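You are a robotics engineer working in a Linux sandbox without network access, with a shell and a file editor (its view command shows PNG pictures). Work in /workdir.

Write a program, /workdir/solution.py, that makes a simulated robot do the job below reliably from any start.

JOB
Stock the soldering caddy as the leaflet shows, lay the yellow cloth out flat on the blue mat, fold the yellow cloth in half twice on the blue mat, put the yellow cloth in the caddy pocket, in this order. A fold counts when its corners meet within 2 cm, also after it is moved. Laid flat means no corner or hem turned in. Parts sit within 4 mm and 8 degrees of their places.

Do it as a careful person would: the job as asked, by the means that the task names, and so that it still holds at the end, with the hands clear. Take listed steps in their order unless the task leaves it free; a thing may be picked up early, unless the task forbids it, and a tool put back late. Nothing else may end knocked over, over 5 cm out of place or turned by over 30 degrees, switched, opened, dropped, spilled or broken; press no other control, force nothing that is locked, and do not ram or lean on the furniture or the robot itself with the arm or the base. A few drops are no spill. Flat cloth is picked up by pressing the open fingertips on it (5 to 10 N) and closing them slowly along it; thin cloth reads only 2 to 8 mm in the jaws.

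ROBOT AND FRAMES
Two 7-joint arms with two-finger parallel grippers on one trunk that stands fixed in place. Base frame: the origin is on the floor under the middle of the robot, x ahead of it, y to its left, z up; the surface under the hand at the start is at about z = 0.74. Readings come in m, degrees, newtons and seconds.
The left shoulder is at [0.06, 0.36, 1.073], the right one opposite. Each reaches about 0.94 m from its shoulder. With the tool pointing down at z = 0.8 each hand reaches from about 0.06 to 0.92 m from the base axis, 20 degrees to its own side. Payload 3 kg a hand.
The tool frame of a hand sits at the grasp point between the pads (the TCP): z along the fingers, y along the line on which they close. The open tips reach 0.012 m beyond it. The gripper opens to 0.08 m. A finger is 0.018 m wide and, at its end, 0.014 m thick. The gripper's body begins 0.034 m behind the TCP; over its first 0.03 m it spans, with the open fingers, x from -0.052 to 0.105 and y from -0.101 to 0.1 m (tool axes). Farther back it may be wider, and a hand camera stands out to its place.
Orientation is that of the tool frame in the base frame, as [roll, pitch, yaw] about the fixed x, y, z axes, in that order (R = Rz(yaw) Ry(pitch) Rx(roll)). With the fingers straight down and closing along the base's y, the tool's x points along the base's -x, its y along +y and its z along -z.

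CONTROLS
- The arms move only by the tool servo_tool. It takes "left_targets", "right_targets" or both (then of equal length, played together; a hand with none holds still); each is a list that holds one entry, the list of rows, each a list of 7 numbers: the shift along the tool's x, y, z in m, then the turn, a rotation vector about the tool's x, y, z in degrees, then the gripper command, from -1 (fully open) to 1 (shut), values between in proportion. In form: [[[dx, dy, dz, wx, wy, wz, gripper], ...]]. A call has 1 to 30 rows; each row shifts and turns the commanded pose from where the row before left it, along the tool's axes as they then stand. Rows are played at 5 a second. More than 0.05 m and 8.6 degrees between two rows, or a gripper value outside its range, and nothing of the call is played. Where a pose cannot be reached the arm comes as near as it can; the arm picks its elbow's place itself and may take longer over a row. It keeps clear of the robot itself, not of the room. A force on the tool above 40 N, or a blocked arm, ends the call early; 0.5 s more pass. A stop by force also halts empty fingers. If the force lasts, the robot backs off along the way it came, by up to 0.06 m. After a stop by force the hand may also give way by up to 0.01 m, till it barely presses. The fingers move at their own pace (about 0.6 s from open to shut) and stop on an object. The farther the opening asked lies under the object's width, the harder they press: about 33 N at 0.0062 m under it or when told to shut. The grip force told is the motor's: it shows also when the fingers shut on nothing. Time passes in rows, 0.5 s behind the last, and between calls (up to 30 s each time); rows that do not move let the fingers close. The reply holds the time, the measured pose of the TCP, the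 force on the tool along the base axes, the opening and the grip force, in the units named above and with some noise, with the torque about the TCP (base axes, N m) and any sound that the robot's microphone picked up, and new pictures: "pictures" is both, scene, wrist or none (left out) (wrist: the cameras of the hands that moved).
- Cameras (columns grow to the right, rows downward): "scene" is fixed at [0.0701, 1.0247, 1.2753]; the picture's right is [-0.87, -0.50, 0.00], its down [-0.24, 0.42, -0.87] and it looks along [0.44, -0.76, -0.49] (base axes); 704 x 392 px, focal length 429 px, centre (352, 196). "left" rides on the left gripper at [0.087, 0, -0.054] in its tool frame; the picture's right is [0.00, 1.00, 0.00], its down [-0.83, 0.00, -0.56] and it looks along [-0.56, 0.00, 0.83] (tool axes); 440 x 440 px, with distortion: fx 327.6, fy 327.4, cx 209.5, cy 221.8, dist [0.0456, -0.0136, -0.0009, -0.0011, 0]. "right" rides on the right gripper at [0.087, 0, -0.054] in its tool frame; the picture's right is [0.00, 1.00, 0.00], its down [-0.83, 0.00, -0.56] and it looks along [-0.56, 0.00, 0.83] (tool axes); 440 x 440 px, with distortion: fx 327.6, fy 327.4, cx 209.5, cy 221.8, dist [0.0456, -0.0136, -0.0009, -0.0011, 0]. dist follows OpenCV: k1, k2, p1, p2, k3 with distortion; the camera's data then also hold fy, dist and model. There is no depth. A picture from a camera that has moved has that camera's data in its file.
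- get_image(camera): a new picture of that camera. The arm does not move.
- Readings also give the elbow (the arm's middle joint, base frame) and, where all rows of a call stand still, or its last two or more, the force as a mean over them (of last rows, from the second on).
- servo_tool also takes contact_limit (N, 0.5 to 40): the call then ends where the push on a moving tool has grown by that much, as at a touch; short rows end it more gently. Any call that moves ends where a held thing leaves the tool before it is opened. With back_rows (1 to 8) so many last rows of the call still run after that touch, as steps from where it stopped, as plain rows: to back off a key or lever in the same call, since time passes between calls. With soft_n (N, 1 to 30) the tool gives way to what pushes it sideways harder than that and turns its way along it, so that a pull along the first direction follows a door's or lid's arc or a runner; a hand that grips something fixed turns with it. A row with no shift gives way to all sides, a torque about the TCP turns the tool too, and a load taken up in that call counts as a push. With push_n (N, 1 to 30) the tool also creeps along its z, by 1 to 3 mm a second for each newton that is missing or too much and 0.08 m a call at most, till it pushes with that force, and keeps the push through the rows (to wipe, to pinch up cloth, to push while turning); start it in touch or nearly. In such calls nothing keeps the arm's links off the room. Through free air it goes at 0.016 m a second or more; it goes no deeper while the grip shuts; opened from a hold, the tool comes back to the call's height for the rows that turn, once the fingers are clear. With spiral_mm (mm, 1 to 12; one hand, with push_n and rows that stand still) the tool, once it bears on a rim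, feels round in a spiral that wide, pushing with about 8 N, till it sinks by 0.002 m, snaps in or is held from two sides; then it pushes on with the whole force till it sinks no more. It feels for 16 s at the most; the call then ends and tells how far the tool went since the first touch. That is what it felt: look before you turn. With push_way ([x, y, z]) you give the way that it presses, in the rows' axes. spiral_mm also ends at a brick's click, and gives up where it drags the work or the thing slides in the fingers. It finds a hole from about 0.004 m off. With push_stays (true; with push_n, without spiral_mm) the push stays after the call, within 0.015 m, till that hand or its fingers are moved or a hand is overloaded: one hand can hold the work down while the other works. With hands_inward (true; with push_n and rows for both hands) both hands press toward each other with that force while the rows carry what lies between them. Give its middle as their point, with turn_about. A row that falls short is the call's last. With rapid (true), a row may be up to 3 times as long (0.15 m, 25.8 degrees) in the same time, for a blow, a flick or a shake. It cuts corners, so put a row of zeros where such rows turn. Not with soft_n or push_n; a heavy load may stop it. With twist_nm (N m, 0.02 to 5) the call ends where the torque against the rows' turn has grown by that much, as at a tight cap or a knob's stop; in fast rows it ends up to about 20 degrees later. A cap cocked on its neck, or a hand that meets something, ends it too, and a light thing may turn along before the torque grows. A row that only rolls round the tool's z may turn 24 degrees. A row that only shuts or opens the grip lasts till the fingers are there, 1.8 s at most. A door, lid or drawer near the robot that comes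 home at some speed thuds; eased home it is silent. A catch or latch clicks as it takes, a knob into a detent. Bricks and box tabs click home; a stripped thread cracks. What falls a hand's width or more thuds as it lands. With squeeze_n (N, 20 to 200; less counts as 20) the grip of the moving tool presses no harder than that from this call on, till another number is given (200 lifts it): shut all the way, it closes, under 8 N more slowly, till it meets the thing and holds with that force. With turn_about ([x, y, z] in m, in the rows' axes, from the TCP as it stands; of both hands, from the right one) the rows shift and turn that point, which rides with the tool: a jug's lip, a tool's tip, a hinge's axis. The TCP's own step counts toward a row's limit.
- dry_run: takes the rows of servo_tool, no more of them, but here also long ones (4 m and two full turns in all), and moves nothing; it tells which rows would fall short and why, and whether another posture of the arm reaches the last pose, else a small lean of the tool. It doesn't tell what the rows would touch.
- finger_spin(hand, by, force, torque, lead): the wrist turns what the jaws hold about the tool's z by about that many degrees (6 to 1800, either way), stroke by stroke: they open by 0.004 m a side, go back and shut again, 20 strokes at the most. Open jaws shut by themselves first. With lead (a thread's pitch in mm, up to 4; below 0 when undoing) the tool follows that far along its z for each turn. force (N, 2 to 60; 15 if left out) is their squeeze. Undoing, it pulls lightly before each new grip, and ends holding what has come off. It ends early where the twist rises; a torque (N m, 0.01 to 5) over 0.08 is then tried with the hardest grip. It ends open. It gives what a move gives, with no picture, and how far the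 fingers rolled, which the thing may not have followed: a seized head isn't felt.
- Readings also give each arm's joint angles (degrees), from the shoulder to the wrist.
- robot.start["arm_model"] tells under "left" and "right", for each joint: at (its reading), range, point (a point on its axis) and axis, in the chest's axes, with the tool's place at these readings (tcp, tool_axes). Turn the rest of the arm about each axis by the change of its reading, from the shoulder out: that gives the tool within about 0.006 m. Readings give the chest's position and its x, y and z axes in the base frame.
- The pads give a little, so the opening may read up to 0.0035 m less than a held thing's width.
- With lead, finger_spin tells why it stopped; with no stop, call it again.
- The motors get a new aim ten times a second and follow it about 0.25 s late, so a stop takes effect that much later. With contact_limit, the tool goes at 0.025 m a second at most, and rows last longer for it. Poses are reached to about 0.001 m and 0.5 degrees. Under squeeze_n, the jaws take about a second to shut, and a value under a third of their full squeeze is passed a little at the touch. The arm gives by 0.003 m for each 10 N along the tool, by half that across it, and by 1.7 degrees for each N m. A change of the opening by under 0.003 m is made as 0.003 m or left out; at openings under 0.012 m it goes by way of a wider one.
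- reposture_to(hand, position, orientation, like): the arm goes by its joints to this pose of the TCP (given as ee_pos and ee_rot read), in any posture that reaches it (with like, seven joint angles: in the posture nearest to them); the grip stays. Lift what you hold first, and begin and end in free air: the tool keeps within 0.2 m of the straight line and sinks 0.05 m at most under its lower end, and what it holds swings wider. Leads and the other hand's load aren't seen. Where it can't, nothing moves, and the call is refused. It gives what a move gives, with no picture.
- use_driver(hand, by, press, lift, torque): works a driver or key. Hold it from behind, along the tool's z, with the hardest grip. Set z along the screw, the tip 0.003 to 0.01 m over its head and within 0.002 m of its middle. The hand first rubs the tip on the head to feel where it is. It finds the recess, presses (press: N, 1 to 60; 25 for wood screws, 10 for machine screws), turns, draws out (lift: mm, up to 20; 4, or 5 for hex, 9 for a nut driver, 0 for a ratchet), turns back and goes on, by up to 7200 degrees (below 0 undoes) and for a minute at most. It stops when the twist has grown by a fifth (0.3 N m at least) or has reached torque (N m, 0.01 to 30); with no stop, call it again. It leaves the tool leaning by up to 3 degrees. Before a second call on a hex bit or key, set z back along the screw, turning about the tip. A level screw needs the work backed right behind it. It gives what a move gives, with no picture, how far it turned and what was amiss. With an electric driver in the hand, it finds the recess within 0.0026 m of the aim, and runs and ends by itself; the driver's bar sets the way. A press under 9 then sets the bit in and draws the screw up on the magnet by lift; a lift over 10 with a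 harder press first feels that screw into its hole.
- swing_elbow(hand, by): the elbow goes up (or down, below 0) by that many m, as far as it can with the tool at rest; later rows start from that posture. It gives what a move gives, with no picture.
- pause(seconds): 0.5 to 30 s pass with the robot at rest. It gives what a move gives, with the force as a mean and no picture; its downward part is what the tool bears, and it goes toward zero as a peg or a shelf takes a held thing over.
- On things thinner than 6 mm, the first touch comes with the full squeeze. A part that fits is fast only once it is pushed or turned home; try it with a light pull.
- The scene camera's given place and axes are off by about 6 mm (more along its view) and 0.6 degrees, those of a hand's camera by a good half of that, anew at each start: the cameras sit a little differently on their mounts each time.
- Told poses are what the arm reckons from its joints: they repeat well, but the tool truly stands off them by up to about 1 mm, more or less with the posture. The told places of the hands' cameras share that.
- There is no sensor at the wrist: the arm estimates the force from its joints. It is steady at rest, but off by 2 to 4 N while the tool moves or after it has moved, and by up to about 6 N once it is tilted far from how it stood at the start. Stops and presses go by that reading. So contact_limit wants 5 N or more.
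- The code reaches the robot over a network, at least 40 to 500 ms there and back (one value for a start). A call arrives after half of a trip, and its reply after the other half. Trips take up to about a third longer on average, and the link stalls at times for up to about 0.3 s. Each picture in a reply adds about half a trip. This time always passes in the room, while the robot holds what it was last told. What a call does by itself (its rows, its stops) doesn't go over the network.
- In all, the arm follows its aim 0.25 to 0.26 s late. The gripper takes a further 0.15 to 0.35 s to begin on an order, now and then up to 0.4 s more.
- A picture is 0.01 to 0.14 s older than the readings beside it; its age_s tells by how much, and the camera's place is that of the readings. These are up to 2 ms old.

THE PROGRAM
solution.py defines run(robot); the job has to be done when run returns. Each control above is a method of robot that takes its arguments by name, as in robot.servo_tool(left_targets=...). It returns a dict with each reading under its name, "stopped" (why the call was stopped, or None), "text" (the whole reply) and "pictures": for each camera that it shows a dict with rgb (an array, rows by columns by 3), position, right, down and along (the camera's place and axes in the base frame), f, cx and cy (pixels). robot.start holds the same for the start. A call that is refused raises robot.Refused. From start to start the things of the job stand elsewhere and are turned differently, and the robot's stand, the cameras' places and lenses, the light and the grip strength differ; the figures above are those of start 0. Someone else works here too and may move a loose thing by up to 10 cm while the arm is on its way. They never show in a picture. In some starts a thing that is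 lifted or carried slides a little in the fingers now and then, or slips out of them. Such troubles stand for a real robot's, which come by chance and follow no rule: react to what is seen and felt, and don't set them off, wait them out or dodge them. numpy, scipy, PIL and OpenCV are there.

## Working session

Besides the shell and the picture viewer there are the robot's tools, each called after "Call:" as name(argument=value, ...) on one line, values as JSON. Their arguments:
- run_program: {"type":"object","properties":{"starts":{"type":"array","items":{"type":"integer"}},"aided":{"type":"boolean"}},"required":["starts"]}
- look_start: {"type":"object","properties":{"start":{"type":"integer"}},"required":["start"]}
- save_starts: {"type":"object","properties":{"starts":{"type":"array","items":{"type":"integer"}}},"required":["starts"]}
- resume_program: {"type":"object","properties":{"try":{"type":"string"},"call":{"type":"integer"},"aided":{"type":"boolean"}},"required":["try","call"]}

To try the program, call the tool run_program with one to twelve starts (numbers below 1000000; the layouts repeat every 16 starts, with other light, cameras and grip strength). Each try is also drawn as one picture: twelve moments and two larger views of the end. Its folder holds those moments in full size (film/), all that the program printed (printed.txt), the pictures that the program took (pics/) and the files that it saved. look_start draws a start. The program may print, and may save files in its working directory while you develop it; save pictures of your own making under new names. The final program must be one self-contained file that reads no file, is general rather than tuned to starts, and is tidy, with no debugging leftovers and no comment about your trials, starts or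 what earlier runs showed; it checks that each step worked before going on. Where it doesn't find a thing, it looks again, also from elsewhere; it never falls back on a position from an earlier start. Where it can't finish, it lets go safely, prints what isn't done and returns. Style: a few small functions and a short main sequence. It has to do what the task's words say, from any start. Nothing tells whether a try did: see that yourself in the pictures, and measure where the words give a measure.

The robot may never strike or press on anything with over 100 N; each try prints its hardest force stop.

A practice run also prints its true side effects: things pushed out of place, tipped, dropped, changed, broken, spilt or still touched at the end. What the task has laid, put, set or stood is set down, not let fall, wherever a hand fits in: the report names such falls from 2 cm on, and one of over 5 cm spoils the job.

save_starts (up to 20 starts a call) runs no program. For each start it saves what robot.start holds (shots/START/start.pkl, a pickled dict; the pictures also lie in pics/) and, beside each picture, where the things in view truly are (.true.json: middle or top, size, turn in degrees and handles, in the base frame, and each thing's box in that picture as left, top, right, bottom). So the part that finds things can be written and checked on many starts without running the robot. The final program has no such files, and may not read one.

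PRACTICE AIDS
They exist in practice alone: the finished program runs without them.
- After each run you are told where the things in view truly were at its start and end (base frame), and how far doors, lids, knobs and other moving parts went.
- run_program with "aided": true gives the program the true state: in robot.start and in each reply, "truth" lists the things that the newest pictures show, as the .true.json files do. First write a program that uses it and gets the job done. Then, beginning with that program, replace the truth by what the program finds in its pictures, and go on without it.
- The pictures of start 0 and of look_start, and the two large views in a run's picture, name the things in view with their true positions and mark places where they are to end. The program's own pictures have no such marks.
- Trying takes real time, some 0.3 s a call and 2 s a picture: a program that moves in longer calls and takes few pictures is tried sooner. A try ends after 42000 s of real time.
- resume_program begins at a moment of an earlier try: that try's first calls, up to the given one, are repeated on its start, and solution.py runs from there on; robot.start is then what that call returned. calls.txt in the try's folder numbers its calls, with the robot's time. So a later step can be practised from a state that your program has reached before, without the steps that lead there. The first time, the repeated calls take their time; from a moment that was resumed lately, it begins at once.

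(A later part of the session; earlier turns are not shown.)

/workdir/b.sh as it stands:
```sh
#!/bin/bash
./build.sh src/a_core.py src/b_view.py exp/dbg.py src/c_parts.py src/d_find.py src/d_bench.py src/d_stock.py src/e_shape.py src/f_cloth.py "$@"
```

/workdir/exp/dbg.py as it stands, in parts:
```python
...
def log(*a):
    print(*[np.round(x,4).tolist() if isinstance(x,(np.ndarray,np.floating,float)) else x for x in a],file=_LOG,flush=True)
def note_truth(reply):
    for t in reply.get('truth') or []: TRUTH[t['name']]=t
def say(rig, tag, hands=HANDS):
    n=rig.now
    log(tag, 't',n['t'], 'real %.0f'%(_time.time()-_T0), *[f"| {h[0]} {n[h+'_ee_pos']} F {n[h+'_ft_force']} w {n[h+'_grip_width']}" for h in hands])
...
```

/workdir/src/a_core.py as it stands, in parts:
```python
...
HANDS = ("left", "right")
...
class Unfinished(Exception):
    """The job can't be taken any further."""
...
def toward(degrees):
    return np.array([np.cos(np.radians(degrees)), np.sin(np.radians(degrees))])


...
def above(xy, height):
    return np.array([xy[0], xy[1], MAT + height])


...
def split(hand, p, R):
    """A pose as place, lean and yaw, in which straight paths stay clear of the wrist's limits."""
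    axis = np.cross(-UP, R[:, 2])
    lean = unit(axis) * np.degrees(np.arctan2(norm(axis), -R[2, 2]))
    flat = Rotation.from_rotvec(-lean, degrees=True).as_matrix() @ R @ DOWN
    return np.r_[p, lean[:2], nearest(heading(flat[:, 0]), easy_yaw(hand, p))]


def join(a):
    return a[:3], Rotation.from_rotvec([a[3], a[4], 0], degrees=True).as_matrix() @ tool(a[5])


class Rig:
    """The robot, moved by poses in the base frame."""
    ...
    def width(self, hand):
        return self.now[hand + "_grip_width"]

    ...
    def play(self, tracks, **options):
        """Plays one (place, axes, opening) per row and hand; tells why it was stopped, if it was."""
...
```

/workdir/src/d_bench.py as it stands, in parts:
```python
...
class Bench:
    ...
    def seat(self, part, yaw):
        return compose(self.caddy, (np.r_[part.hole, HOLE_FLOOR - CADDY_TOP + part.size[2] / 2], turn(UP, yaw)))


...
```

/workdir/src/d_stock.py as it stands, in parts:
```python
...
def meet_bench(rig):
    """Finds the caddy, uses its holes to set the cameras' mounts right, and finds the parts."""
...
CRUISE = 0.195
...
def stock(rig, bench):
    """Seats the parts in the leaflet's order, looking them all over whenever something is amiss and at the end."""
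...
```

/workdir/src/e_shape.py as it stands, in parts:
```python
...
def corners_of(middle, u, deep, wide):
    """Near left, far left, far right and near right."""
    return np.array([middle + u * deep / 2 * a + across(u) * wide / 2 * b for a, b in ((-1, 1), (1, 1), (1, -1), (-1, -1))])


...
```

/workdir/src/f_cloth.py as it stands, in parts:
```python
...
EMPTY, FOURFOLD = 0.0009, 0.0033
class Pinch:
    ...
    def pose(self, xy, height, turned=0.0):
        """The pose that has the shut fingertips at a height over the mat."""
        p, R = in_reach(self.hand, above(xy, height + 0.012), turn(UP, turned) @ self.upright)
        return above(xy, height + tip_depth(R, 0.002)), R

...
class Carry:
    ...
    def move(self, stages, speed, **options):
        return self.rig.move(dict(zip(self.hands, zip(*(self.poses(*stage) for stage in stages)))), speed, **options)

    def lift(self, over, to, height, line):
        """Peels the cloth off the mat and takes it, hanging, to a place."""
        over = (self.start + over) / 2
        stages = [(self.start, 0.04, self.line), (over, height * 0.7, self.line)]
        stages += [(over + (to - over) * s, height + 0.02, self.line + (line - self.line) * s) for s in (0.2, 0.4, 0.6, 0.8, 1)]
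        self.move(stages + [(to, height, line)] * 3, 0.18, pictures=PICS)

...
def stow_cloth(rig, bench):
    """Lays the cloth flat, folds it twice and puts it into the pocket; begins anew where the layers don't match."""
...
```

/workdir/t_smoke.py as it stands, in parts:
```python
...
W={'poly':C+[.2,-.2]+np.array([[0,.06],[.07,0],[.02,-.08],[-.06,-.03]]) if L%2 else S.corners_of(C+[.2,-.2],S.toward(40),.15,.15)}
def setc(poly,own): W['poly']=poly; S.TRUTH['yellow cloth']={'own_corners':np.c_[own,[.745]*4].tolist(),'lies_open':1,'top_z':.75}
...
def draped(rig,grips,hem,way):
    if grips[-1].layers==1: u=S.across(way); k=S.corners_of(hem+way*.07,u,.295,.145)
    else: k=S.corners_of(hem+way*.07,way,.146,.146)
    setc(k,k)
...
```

```bash
cd /workdir && cat > src/g_main.py <<'E'
# ---------------------------------------------------------------- the job

def clear_hands(rig):
    """Sets down whatever a hand still holds, and takes both hands up."""
    for hand in HANDS:
        if rig.opening[hand] == 0 and rig.width(hand) > EMPTY:
            rig.move({hand: [(above(rig.pose(hand)[0], 0.02), None)]}, 0.05, contact_limit=7)
            rig.play({hand: [(*rig.pose(hand), rig.width(hand) + 0.02)] * 3})
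    rig.lift(HANDS, CRUISE)


def run(robot):
    rig, undone = Rig(robot), ["stocking the caddy", "laying out, folding and stowing the cloth"]
    try:
        bench = meet_bench(rig)
        stock(rig, bench)
        undone.pop(0)
        stow_cloth(rig, bench)
    except (Unfinished, robot.Refused) as why:
        print("Not done: %s (%s)." % ("; ".join(undone), why))
        clear_hands(rig)
E
sed -i 's#src/f_cloth.py#src/f_cloth.py src/g_main.py#' b.sh
cat > exp/e24.py <<'E'
PICS='wrist'; T_STOCK=950; T_CLOTH=800; LIMIT=[1e9]
_look,_advance=look_at_cloth,advance
def look_at_cloth(rig,bench,middle=None,height=.002):
    if middle is None and rig.now['t']>LIMIT[0]: raise Unfinished('time')
    return _look(rig,bench,middle,height)
def advance(rig,bench,aside):
    if rig.now['t']>T_STOCK: raise Unfinished('stock time')
    return _advance(rig,bench,aside)
def run(robot):
    import traceback
    rig=Rig(robot); note_truth(robot.start); bench=meet_bench(rig)
    log('SETUP',START,(bench.caddy[0].round(4).tolist(),rig.mount['left'].round(4).tolist(),rig.mount['right'].round(4).tolist()))
    for step in (stock,stow_cloth):
        try: step(rig,bench); print(step.__name__,'done',rig.now['t'])
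        except Unfinished as why: print('UNFINISHED',why); clear_hands(rig)
        except Exception: log(traceback.format_exc()); print('CRASH',step.__name__); clear_hands(rig)
        say(rig,'END '+step.__name__); LIMIT[0]=rig.now['t']+T_CLOTH
E
cat t_smoke.py; grep -n "def leaflet_parts" -A14 src/c_parts.py | cut -c1-170
```

```text
# smoke test of the cloth chain with a synthetic cloth
from fake import *
L=int(sys.argv[1]); S.SAME=L%2
T=start_truth(L); bc=T['caddy board']['centre']; c=(np.array([bc[0],bc[1]+.035,.772]),np.eye(3)); C=np.array(bc[:2])-[.185,.25]
W={'poly':C+[.2,-.2]+np.array([[0,.06],[.07,0],[.02,-.08],[-.06,-.03]]) if L%2 else S.corners_of(C+[.2,-.2],S.toward(40),.15,.15)}
def setc(poly,own): W['poly']=poly; S.TRUTH['yellow cloth']={'own_corners':np.c_[own,[.745]*4].tolist(),'lies_open':1,'top_z':.75}
class F(Fake):
    def get_image(s,camera):
        p=np.array(s.n[camera+'_ee_pos']); R=Ro.from_euler('xyz',s.n[camera+'_ee_rot'],degrees=True).as_matrix()
        d=dict(position=p+R@S.LENS,right=R@[0,1,0],down=R@[-.829,0,-.559],along=R@[-.559,0,.829],f=327.,cx=215.,cy=220.,rgb=np.zeros((440,440,3),np.uint8)+np.uint8([60,100,140]))
        v=S.View(d,np.zeros(6)); cv2.fillPoly(d['rgb'],[np.int32(v.pixels(np.c_[W['poly'],[.744]*len(W['poly'])])*16)],(220,180,10),shift=4); cv2.fillPoly(d['rgb'],[np.int32(v.pixels(np.array([[C[0]+.41,C[1]+y,.74] for y in (-.12,.3)]+[[C[0]+.7,C[1]+y,.74] for y in (.3,-.12)])))],(220,220,220))
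        return {'pictures':{camera:d}}
r=F(L,[]); del r.start['truth']; r.n.pop('truth'); setc(W['poly'],W['poly'])
def mb(rig):
    b=S.Bench(c,S.leaflet_parts(),[rig.view('left')]); b.grey=np.array([90.,90,90])
    fc=S.fit_caddy; S.set_right_camera(rig,b.parts,c); rig.mount['right']*=0; return b
S.meet_bench=mb
def wrap(name,after,before=None):
    f=getattr(S,name)
    def g(*a):
        if before: before(*a)
        x=f(*a); after(*a); return x
    setattr(S,name,g)
wrap('sweep',lambda *a: setc(C+[.2,-.2]+np.array([[.1,.14],[.1,-.14],[-.1,-.05],[-.12,.14]]),W['poly']))
wrap('spread',lambda rig,sh,place,*a: setc(*[S.corners_of(*place,.295,.295)]*2))
def draped(rig,grips,hem,way):
    if grips[-1].layers==1: u=S.across(way); k=S.corners_of(hem+way*.07,u,.295,.145)
    else: k=S.corners_of(hem+way*.07,way,.146,.146)
    setc(k,k)
W['ord']=[0,1,2,3]
wrap('drape',draped)
S.run(r); print(r.calls,r.n['t']); print('\n'.join(l[:170] for l in open('/tmp/off/log.txt').read().split('\n') if 'state' not in l and 'gaps' not in l and 'close' not in l and 'flat?' not in l)[-3000:])
35:def leaflet_parts():
36-    """The parts in the order of the leaflet's steps; colours are multiples of the board's grey."""
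37-    return [
38-        Part("swab box", (78, -31), [(1.64, 1.09, 1.2), (0.61, 0.31, 0.4)], size=(42, 24, 76)),
39-        Part("cleaner bottle", (78, 31), [(2.44, 2.26, 2.1), (1.39, 1.31, 1.0)], [(0, 20), (74.5, 20), (79, 11), (92, 11)]),
40-        Part("flux bottle", (26, -31), [(1.25, 0.66, 0.07), (1.27, 0.86, 0.46)], [(0, 14), (54, 14), (58, 8), (66, 8), (66, 4), (81, 1)]),
41-        Part("solder tube", (26, 31), [(0.1, 0.42, 0.95), (0.41, 0.65, 1.22)], [(0, 10), (78, 10)], lid=8),
42-        Part("braid box", (-22, -31), [(0.25, 0.18, 0.23), (0.05, 0.02, 0.03)], size=(48, 18, 52)),
43-        Part("mask bottle", (-22, 31), [(0.49, 0.17, 0.74), (0.88, 0.58, 1.09)], [(0, 12), (48, 12), (52, 7), (60, 7), (60, 3.5), (72, 1)]),
44-        Part("tinner pot", (-74, 31), [(1.1, 0.2, 0.1), (1.73, 0.71, 0.66)], [(0, 22.5), (35, 22.5)], lid=8),
45-        Part("paste jar", (-74, -31), [(0.15, 0.84, 0.34), (0.58, 0.9, 0.6)], [(0, 17), (44, 17)], lid=10),
46-    ]
47-
48-
49-BACKGROUNDS = [(0.63, 0.79, 0.8), (0.52, 0.66, 0.64), (0.5, 0.83, 0.94), (0.23, 0.49, 0.62), (0.08, 0.19, 0.26), (0.65, 0.71, 0.42), (1.7, 1.36, 0.2)]
```

```bash
cd /workdir
./b.sh exp/e24.py && python3 - <<'E'
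s=open('t_smoke.py').read()
s=s.replace("def draped(rig,grips,hem,way):","def draped(rig,grips,hem,way,drag):")
s=s.replace("S.meet_bench=mb","S.meet_bench=mb\ndef st(rig,b):\n    for p in b.parts: p.pose=b.seat(p,90)\nS.stock=st; S.T_CLOTH=1500")
s=s.replace("W['ord']=","N=[0]\ndef pk(rig,t,g,c):\n    N[0]+=1; k=S.corners_of(t.bench.pocket,S.toward(2),.147+.03*(N[0]==1),.147); setc(k,k)\nwrap('lay_in_pocket',pk)\nwrap('fetch_back',lambda *a: setc(C+[.2,-.2]+np.array([[.1,.14],[.1,-.14],[-.1,-.05],[-.12,.14]]),W['poly']))\nW['ord']=")
open('t_smoke.py','w').write(s)
E
grep -n "width" fake.py | head; (python3 t_smoke.py 4 | tail -60 | cut -c1-210)
```

```text
1848 solution.py
18:                n[h+'_ee_pos']=p.round(4).tolist(); n[h+'_ee_rot']=R.as_euler('xyz',degrees=True).round(2).tolist(); n[h+'_grip_width']=max(.002,(1-r[6])*.04)
st done 14.5
UNFINISHED the cloth could not be folded neatly
426 1075.0

  strip margins [0.15, 0.032, 0.049, 0.107, 0.032]
  hem lacks 0.0045
pinched HemRidge 2 stretch [0.17 0.05] t 808.8 real 8 | l [0.4646, -0.1792, 0.7651] F [-0.1, 0.1, 0.0] w 0.002 | r [0.5326, -0.2762, 0.7676] F [0.1, 0.0, 0.1] w 0.002
  PINCH FAILED
  sweep right [0.6172, -0.1916] True
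pinched Ridge 2 stretch [0.11] t 829.0 real 8 | r [0.6172, -0.1916, 0.765] F [0.1, 0.0, 0.1] w 0.002
  plan 2.17 right [[0.5507, -0.0982], [0.5507, -0.3622]] 0.144
pinched Pinch 1 stretch [ 0.18 -0.01] t 856.3 real 9 | l [0.5142, -0.0982, 0.7644] F [-0.1, 0.1, 0.0] w 0.002 | r [0.5142, -0.3622, 0.7644] F [0.1, 0.0, 0.1] w 0.002
tightened 0.264 to 0.284 t 862.1 real 9 | l [0.5254, -0.0724, 1.042] F [-0.1, 0.1, 0.0] w 0.002 | r [0.6225, -0.3392, 1.042] F [0.1, 0.0, 0.1] w 0.002
  laid flipped True
  ridge margins [0.117, 0.008, 0.29, 0.067, 0.008]
AIM off [0.4, 0.4] len [295.0, 295.0] z [5.0, 5.0, 5.0, 5.0] w 0.044 open 1
pinched Ridge 1 stretch [0.14 0.03] t 897.3 real 9 | l [0.4357, -0.117, 0.763] F [-0.1, 0.1, 0.0] w 0.002 | r [0.5251, -0.3627, 0.7655] F [0.1, 0.0, 0.1] w 0.002
tightened 0.261 to 0.282 t 903.9 real 9 | l [0.5386, -0.0397, 0.8975] F [-0.1, 0.1, 0.0] w 0.002 | r [0.308, -0.2012, 0.8989] F [0.1, 0.0, 0.1] w 0.002
  folded? [1.1, -2.5, 0.9, -2.8] missing [1.0, 1.0, 1.0, 1.0] 0.984
  strip margins [0.15, 0.032, 0.049, 0.107, 0.032]
  hem lacks 0.0045
pinched HemRidge 2 stretch [0.17 0.05] t 940.4 real 9 | l [0.4646, -0.1792, 0.7651] F [-0.1, 0.1, 0.0] w 0.002 | r [0.5326, -0.2762, 0.7676] F [0.1, 0.0, 0.1] w 0.002
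  PINCH FAILED
  sweep right [0.6172, -0.1916] True
pinched Ridge 2 stretch [0.11] t 960.6 real 9 | r [0.6172, -0.1916, 0.765] F [0.1, 0.0, 0.1] w 0.002
  plan 2.17 right [[0.5507, -0.0982], [0.5507, -0.3622]] 0.144
pinched Pinch 1 stretch [ 0.18 -0.01] t 987.9 real 10 | l [0.5142, -0.0982, 0.7644] F [-0.1, 0.1, 0.0] w 0.002 | r [0.5142, -0.3622, 0.7644] F [0.1, 0.0, 0.1] w 0.002
tightened 0.264 to 0.284 t 993.7 real 10 | l [0.5254, -0.0724, 1.042] F [-0.1, 0.1, 0.0] w 0.002 | r [0.6225, -0.3392, 1.042] F [0.1, 0.0, 0.1] w 0.002
  laid flipped True
  ridge margins [0.117, 0.008, 0.29, 0.067, 0.008]
AIM off [0.4, 0.4] len [295.0, 295.0] z [5.0, 5.0, 5.0, 5.0] w 0.044 open 1
pinched Ridge 1 stretch [0.14 0.03] t 1028.9 real 10 | l [0.4357, -0.117, 0.763] F [-0.1, 0.1, 0.0] w 0.002 | r [0.5251, -0.3627, 0.7655] F [0.1, 0.0, 0.1] w 0.002
tightened 0.261 to 0.282 t 1035.5 real 10 | l [0.5386, -0.0397, 0.8975] F [-0.1, 0.1, 0.0] w 0.002 | r [0.308, -0.2012, 0.8989] F [0.1, 0.0, 0.1] w 0.002
  folded? [1.1, -2.5, 0.9, -2.8] missing [1.0, 1.0, 1.0, 1.0] 0.984
  strip margins [0.15, 0.032, 0.049, 0.107, 0.032]
  hem lacks 0.0045
pinched HemRidge 2 stretch [0.17 0.05] t 1072.0 real 10 | l [0.4646, -0.1792, 0.7651] F [-0.1, 0.1, 0.0] w 0.002 | r [0.5326, -0.2762, 0.7676] F [0.1, 0.0, 0.1] w 0.002
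  PINCH FAILED
END stow_cloth t 1075.0 real 10 | l [0.4646, -0.1792, 0.935] F [-0.1, 0.1, 0.0] w 0.04 | r [0.5326, -0.2762, 0.935] F [0.1, 0.0, 0.1] w 0.04
```

```bash
cd /workdir && sed -i 's/max(.002,(1-r\[6\])\*.04)/max(.004,(1-r[6])*.04)/' fake.py && (python3 t_smoke.py 2 | grep -v "^pinched\|^tight\|AIM" | tail -32 | cut -c1-150); for L in 0 1 3 4 6 8 10 11 13 15; do python3 t_smoke.py $L | head -3 | tr '\n' ' '; grep "  place" /tmp/off/log.txt | python3 -c "
import sys
print(' | '.join(l.split('place ')[1].rsplit(' [',1)[0]+' %d'%(1000*min(eval('['+l.rsplit('[',1)[1]))) for l in sys.stdin))"; done
```

```text
st done 14.9
stow_cloth done 375.1
153 375.1
0.281 t 106.4 real 2 | l [0.5059, 0.0517, 0.8975] F [0.2, -0.1, 0.0] w 0.004 | r [0.3449, -0.1783, 0.8985] F [0.0, -0.1, -0.1] w 0.004
  folded? [1.5, -1.8, 1.7, -2.4] missing [1.0, 1.0, 1.0, 1.0] 0.99
  strip margins [0.105, 0.117, 0.05, 0.092, 0.07]
  hem lacks 0.0045
  folded? [-2.1, -1.1, -1.4, -1.6] missing [1.0, 1.0, 1.0, 1.0] 0.977
  stack margins [0.2, 0.142, 0.041, 0.109, 0.062]
  pocket room [0.01119999960064888, 0.017000000923871994]
  inside 0.089
  folded? [22.1, -7.0, 22.3, -7.4] missing [1.0, 1.0, 1.0, 1.0] 1.092
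  fetch back
  plan 2.214 right [[0.6507, 0.0018], [0.6507, -0.2622]] 0.144
  laid flipped True
  ridge margins [0.103, 0.04, 0.253, 0.067, 0.024]
  folded? [1.5, -1.8, 1.7, -2.4] missing [1.0, 1.0, 1.0, 1.0] 0.99
  strip margins [0.105, 0.117, 0.05, 0.092, 0.07]
  hem lacks 0.0045
  folded? [-2.1, -1.1, -1.4, -1.6] missing [1.0, 1.0, 1.0, 1.0] 0.977
  stack margins [0.2, 0.142, 0.041, 0.109, 0.062]
  pocket room [0.01119999960064888, 0.017000000923871994]
  inside 0.0754
  folded? [-6.2, -5.7, -5.8, -6.2] missing [1.0, 1.0, 1.0, 1.0] 0.918
END stow_cloth t 375.1 real 4 | l [0.53, 0.49, 1.02] F [0.2, -0.1, 0.0] w 0.08 | r [0.5285, 0.1835, 1.0341] F [0.0, -0.1, -0.1] w 0.08

st done 14.1 stow_cloth done 375.3 153 375.3 [0.195, -0.2] 13.0 11 | [0.15, -0.185] 60.0 6 | [0.21, -0.22] 20.0 44
st done 14.5 stow_cloth done 372.3 153 372.3 [0.2, -0.21] 13.0 18 | [0.185, -0.21] 55.0 32 | [0.27, -0.22] 40.0 44
st done 14.1 stow_cloth done 379.0 154 379.0 [0.2, -0.21] 15.0 14 | [0.185, -0.2] 55.0 25 | [0.245, -0.19] 33.0 44
st done 14.5 stow_cloth done 386.2 154 386.2 [0.23, -0.21] 20.0 6 | [0.25, -0.2] 35.0 14 | [0.27, -0.215] 40.0 38
st done 13.7 stow_cloth done 371.9 153 371.9 [0.19, -0.2] 10.0 14 | [0.155, -0.18] 57.0 4 | [0.23, -0.18] 30.0 44
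st done 14.7 stow_cloth done 386.4 154 386.4 [0.23, -0.21] 20.0 6 | [0.25, -0.2] 35.0 14 | [0.27, -0.215] 40.0 38
st done 13.9 stow_cloth done 370.9 153 370.9 [0.2, -0.205] 13.0 17 | [0.185, -0.185] 55.0 9 | [0.24, -0.19] 30.0 41
st done 14.3 stow_cloth done 374.1 153 374.1 [0.2, -0.21] 13.0 18 | [0.18, -0.205] 55.0 29 | [0.23, -0.18] 30.0 44
st done 14.1 stow_cloth done 375.5 153 375.5 [0.2, -0.21] 13.0 18 | [0.17, -0.19] 55.0 15 | [0.23, -0.22] 30.0 44
st done 14.1 stow_cloth done 386.0 154 386.0 [0.22, -0.21] 20.0 6 | [0.225, -0.19] 63.0 10 | [0.27, -0.2] 37.0 34
```

```bash
cd /workdir && cp solution.py exp/sol_039.py
```

```text
(no output)
```

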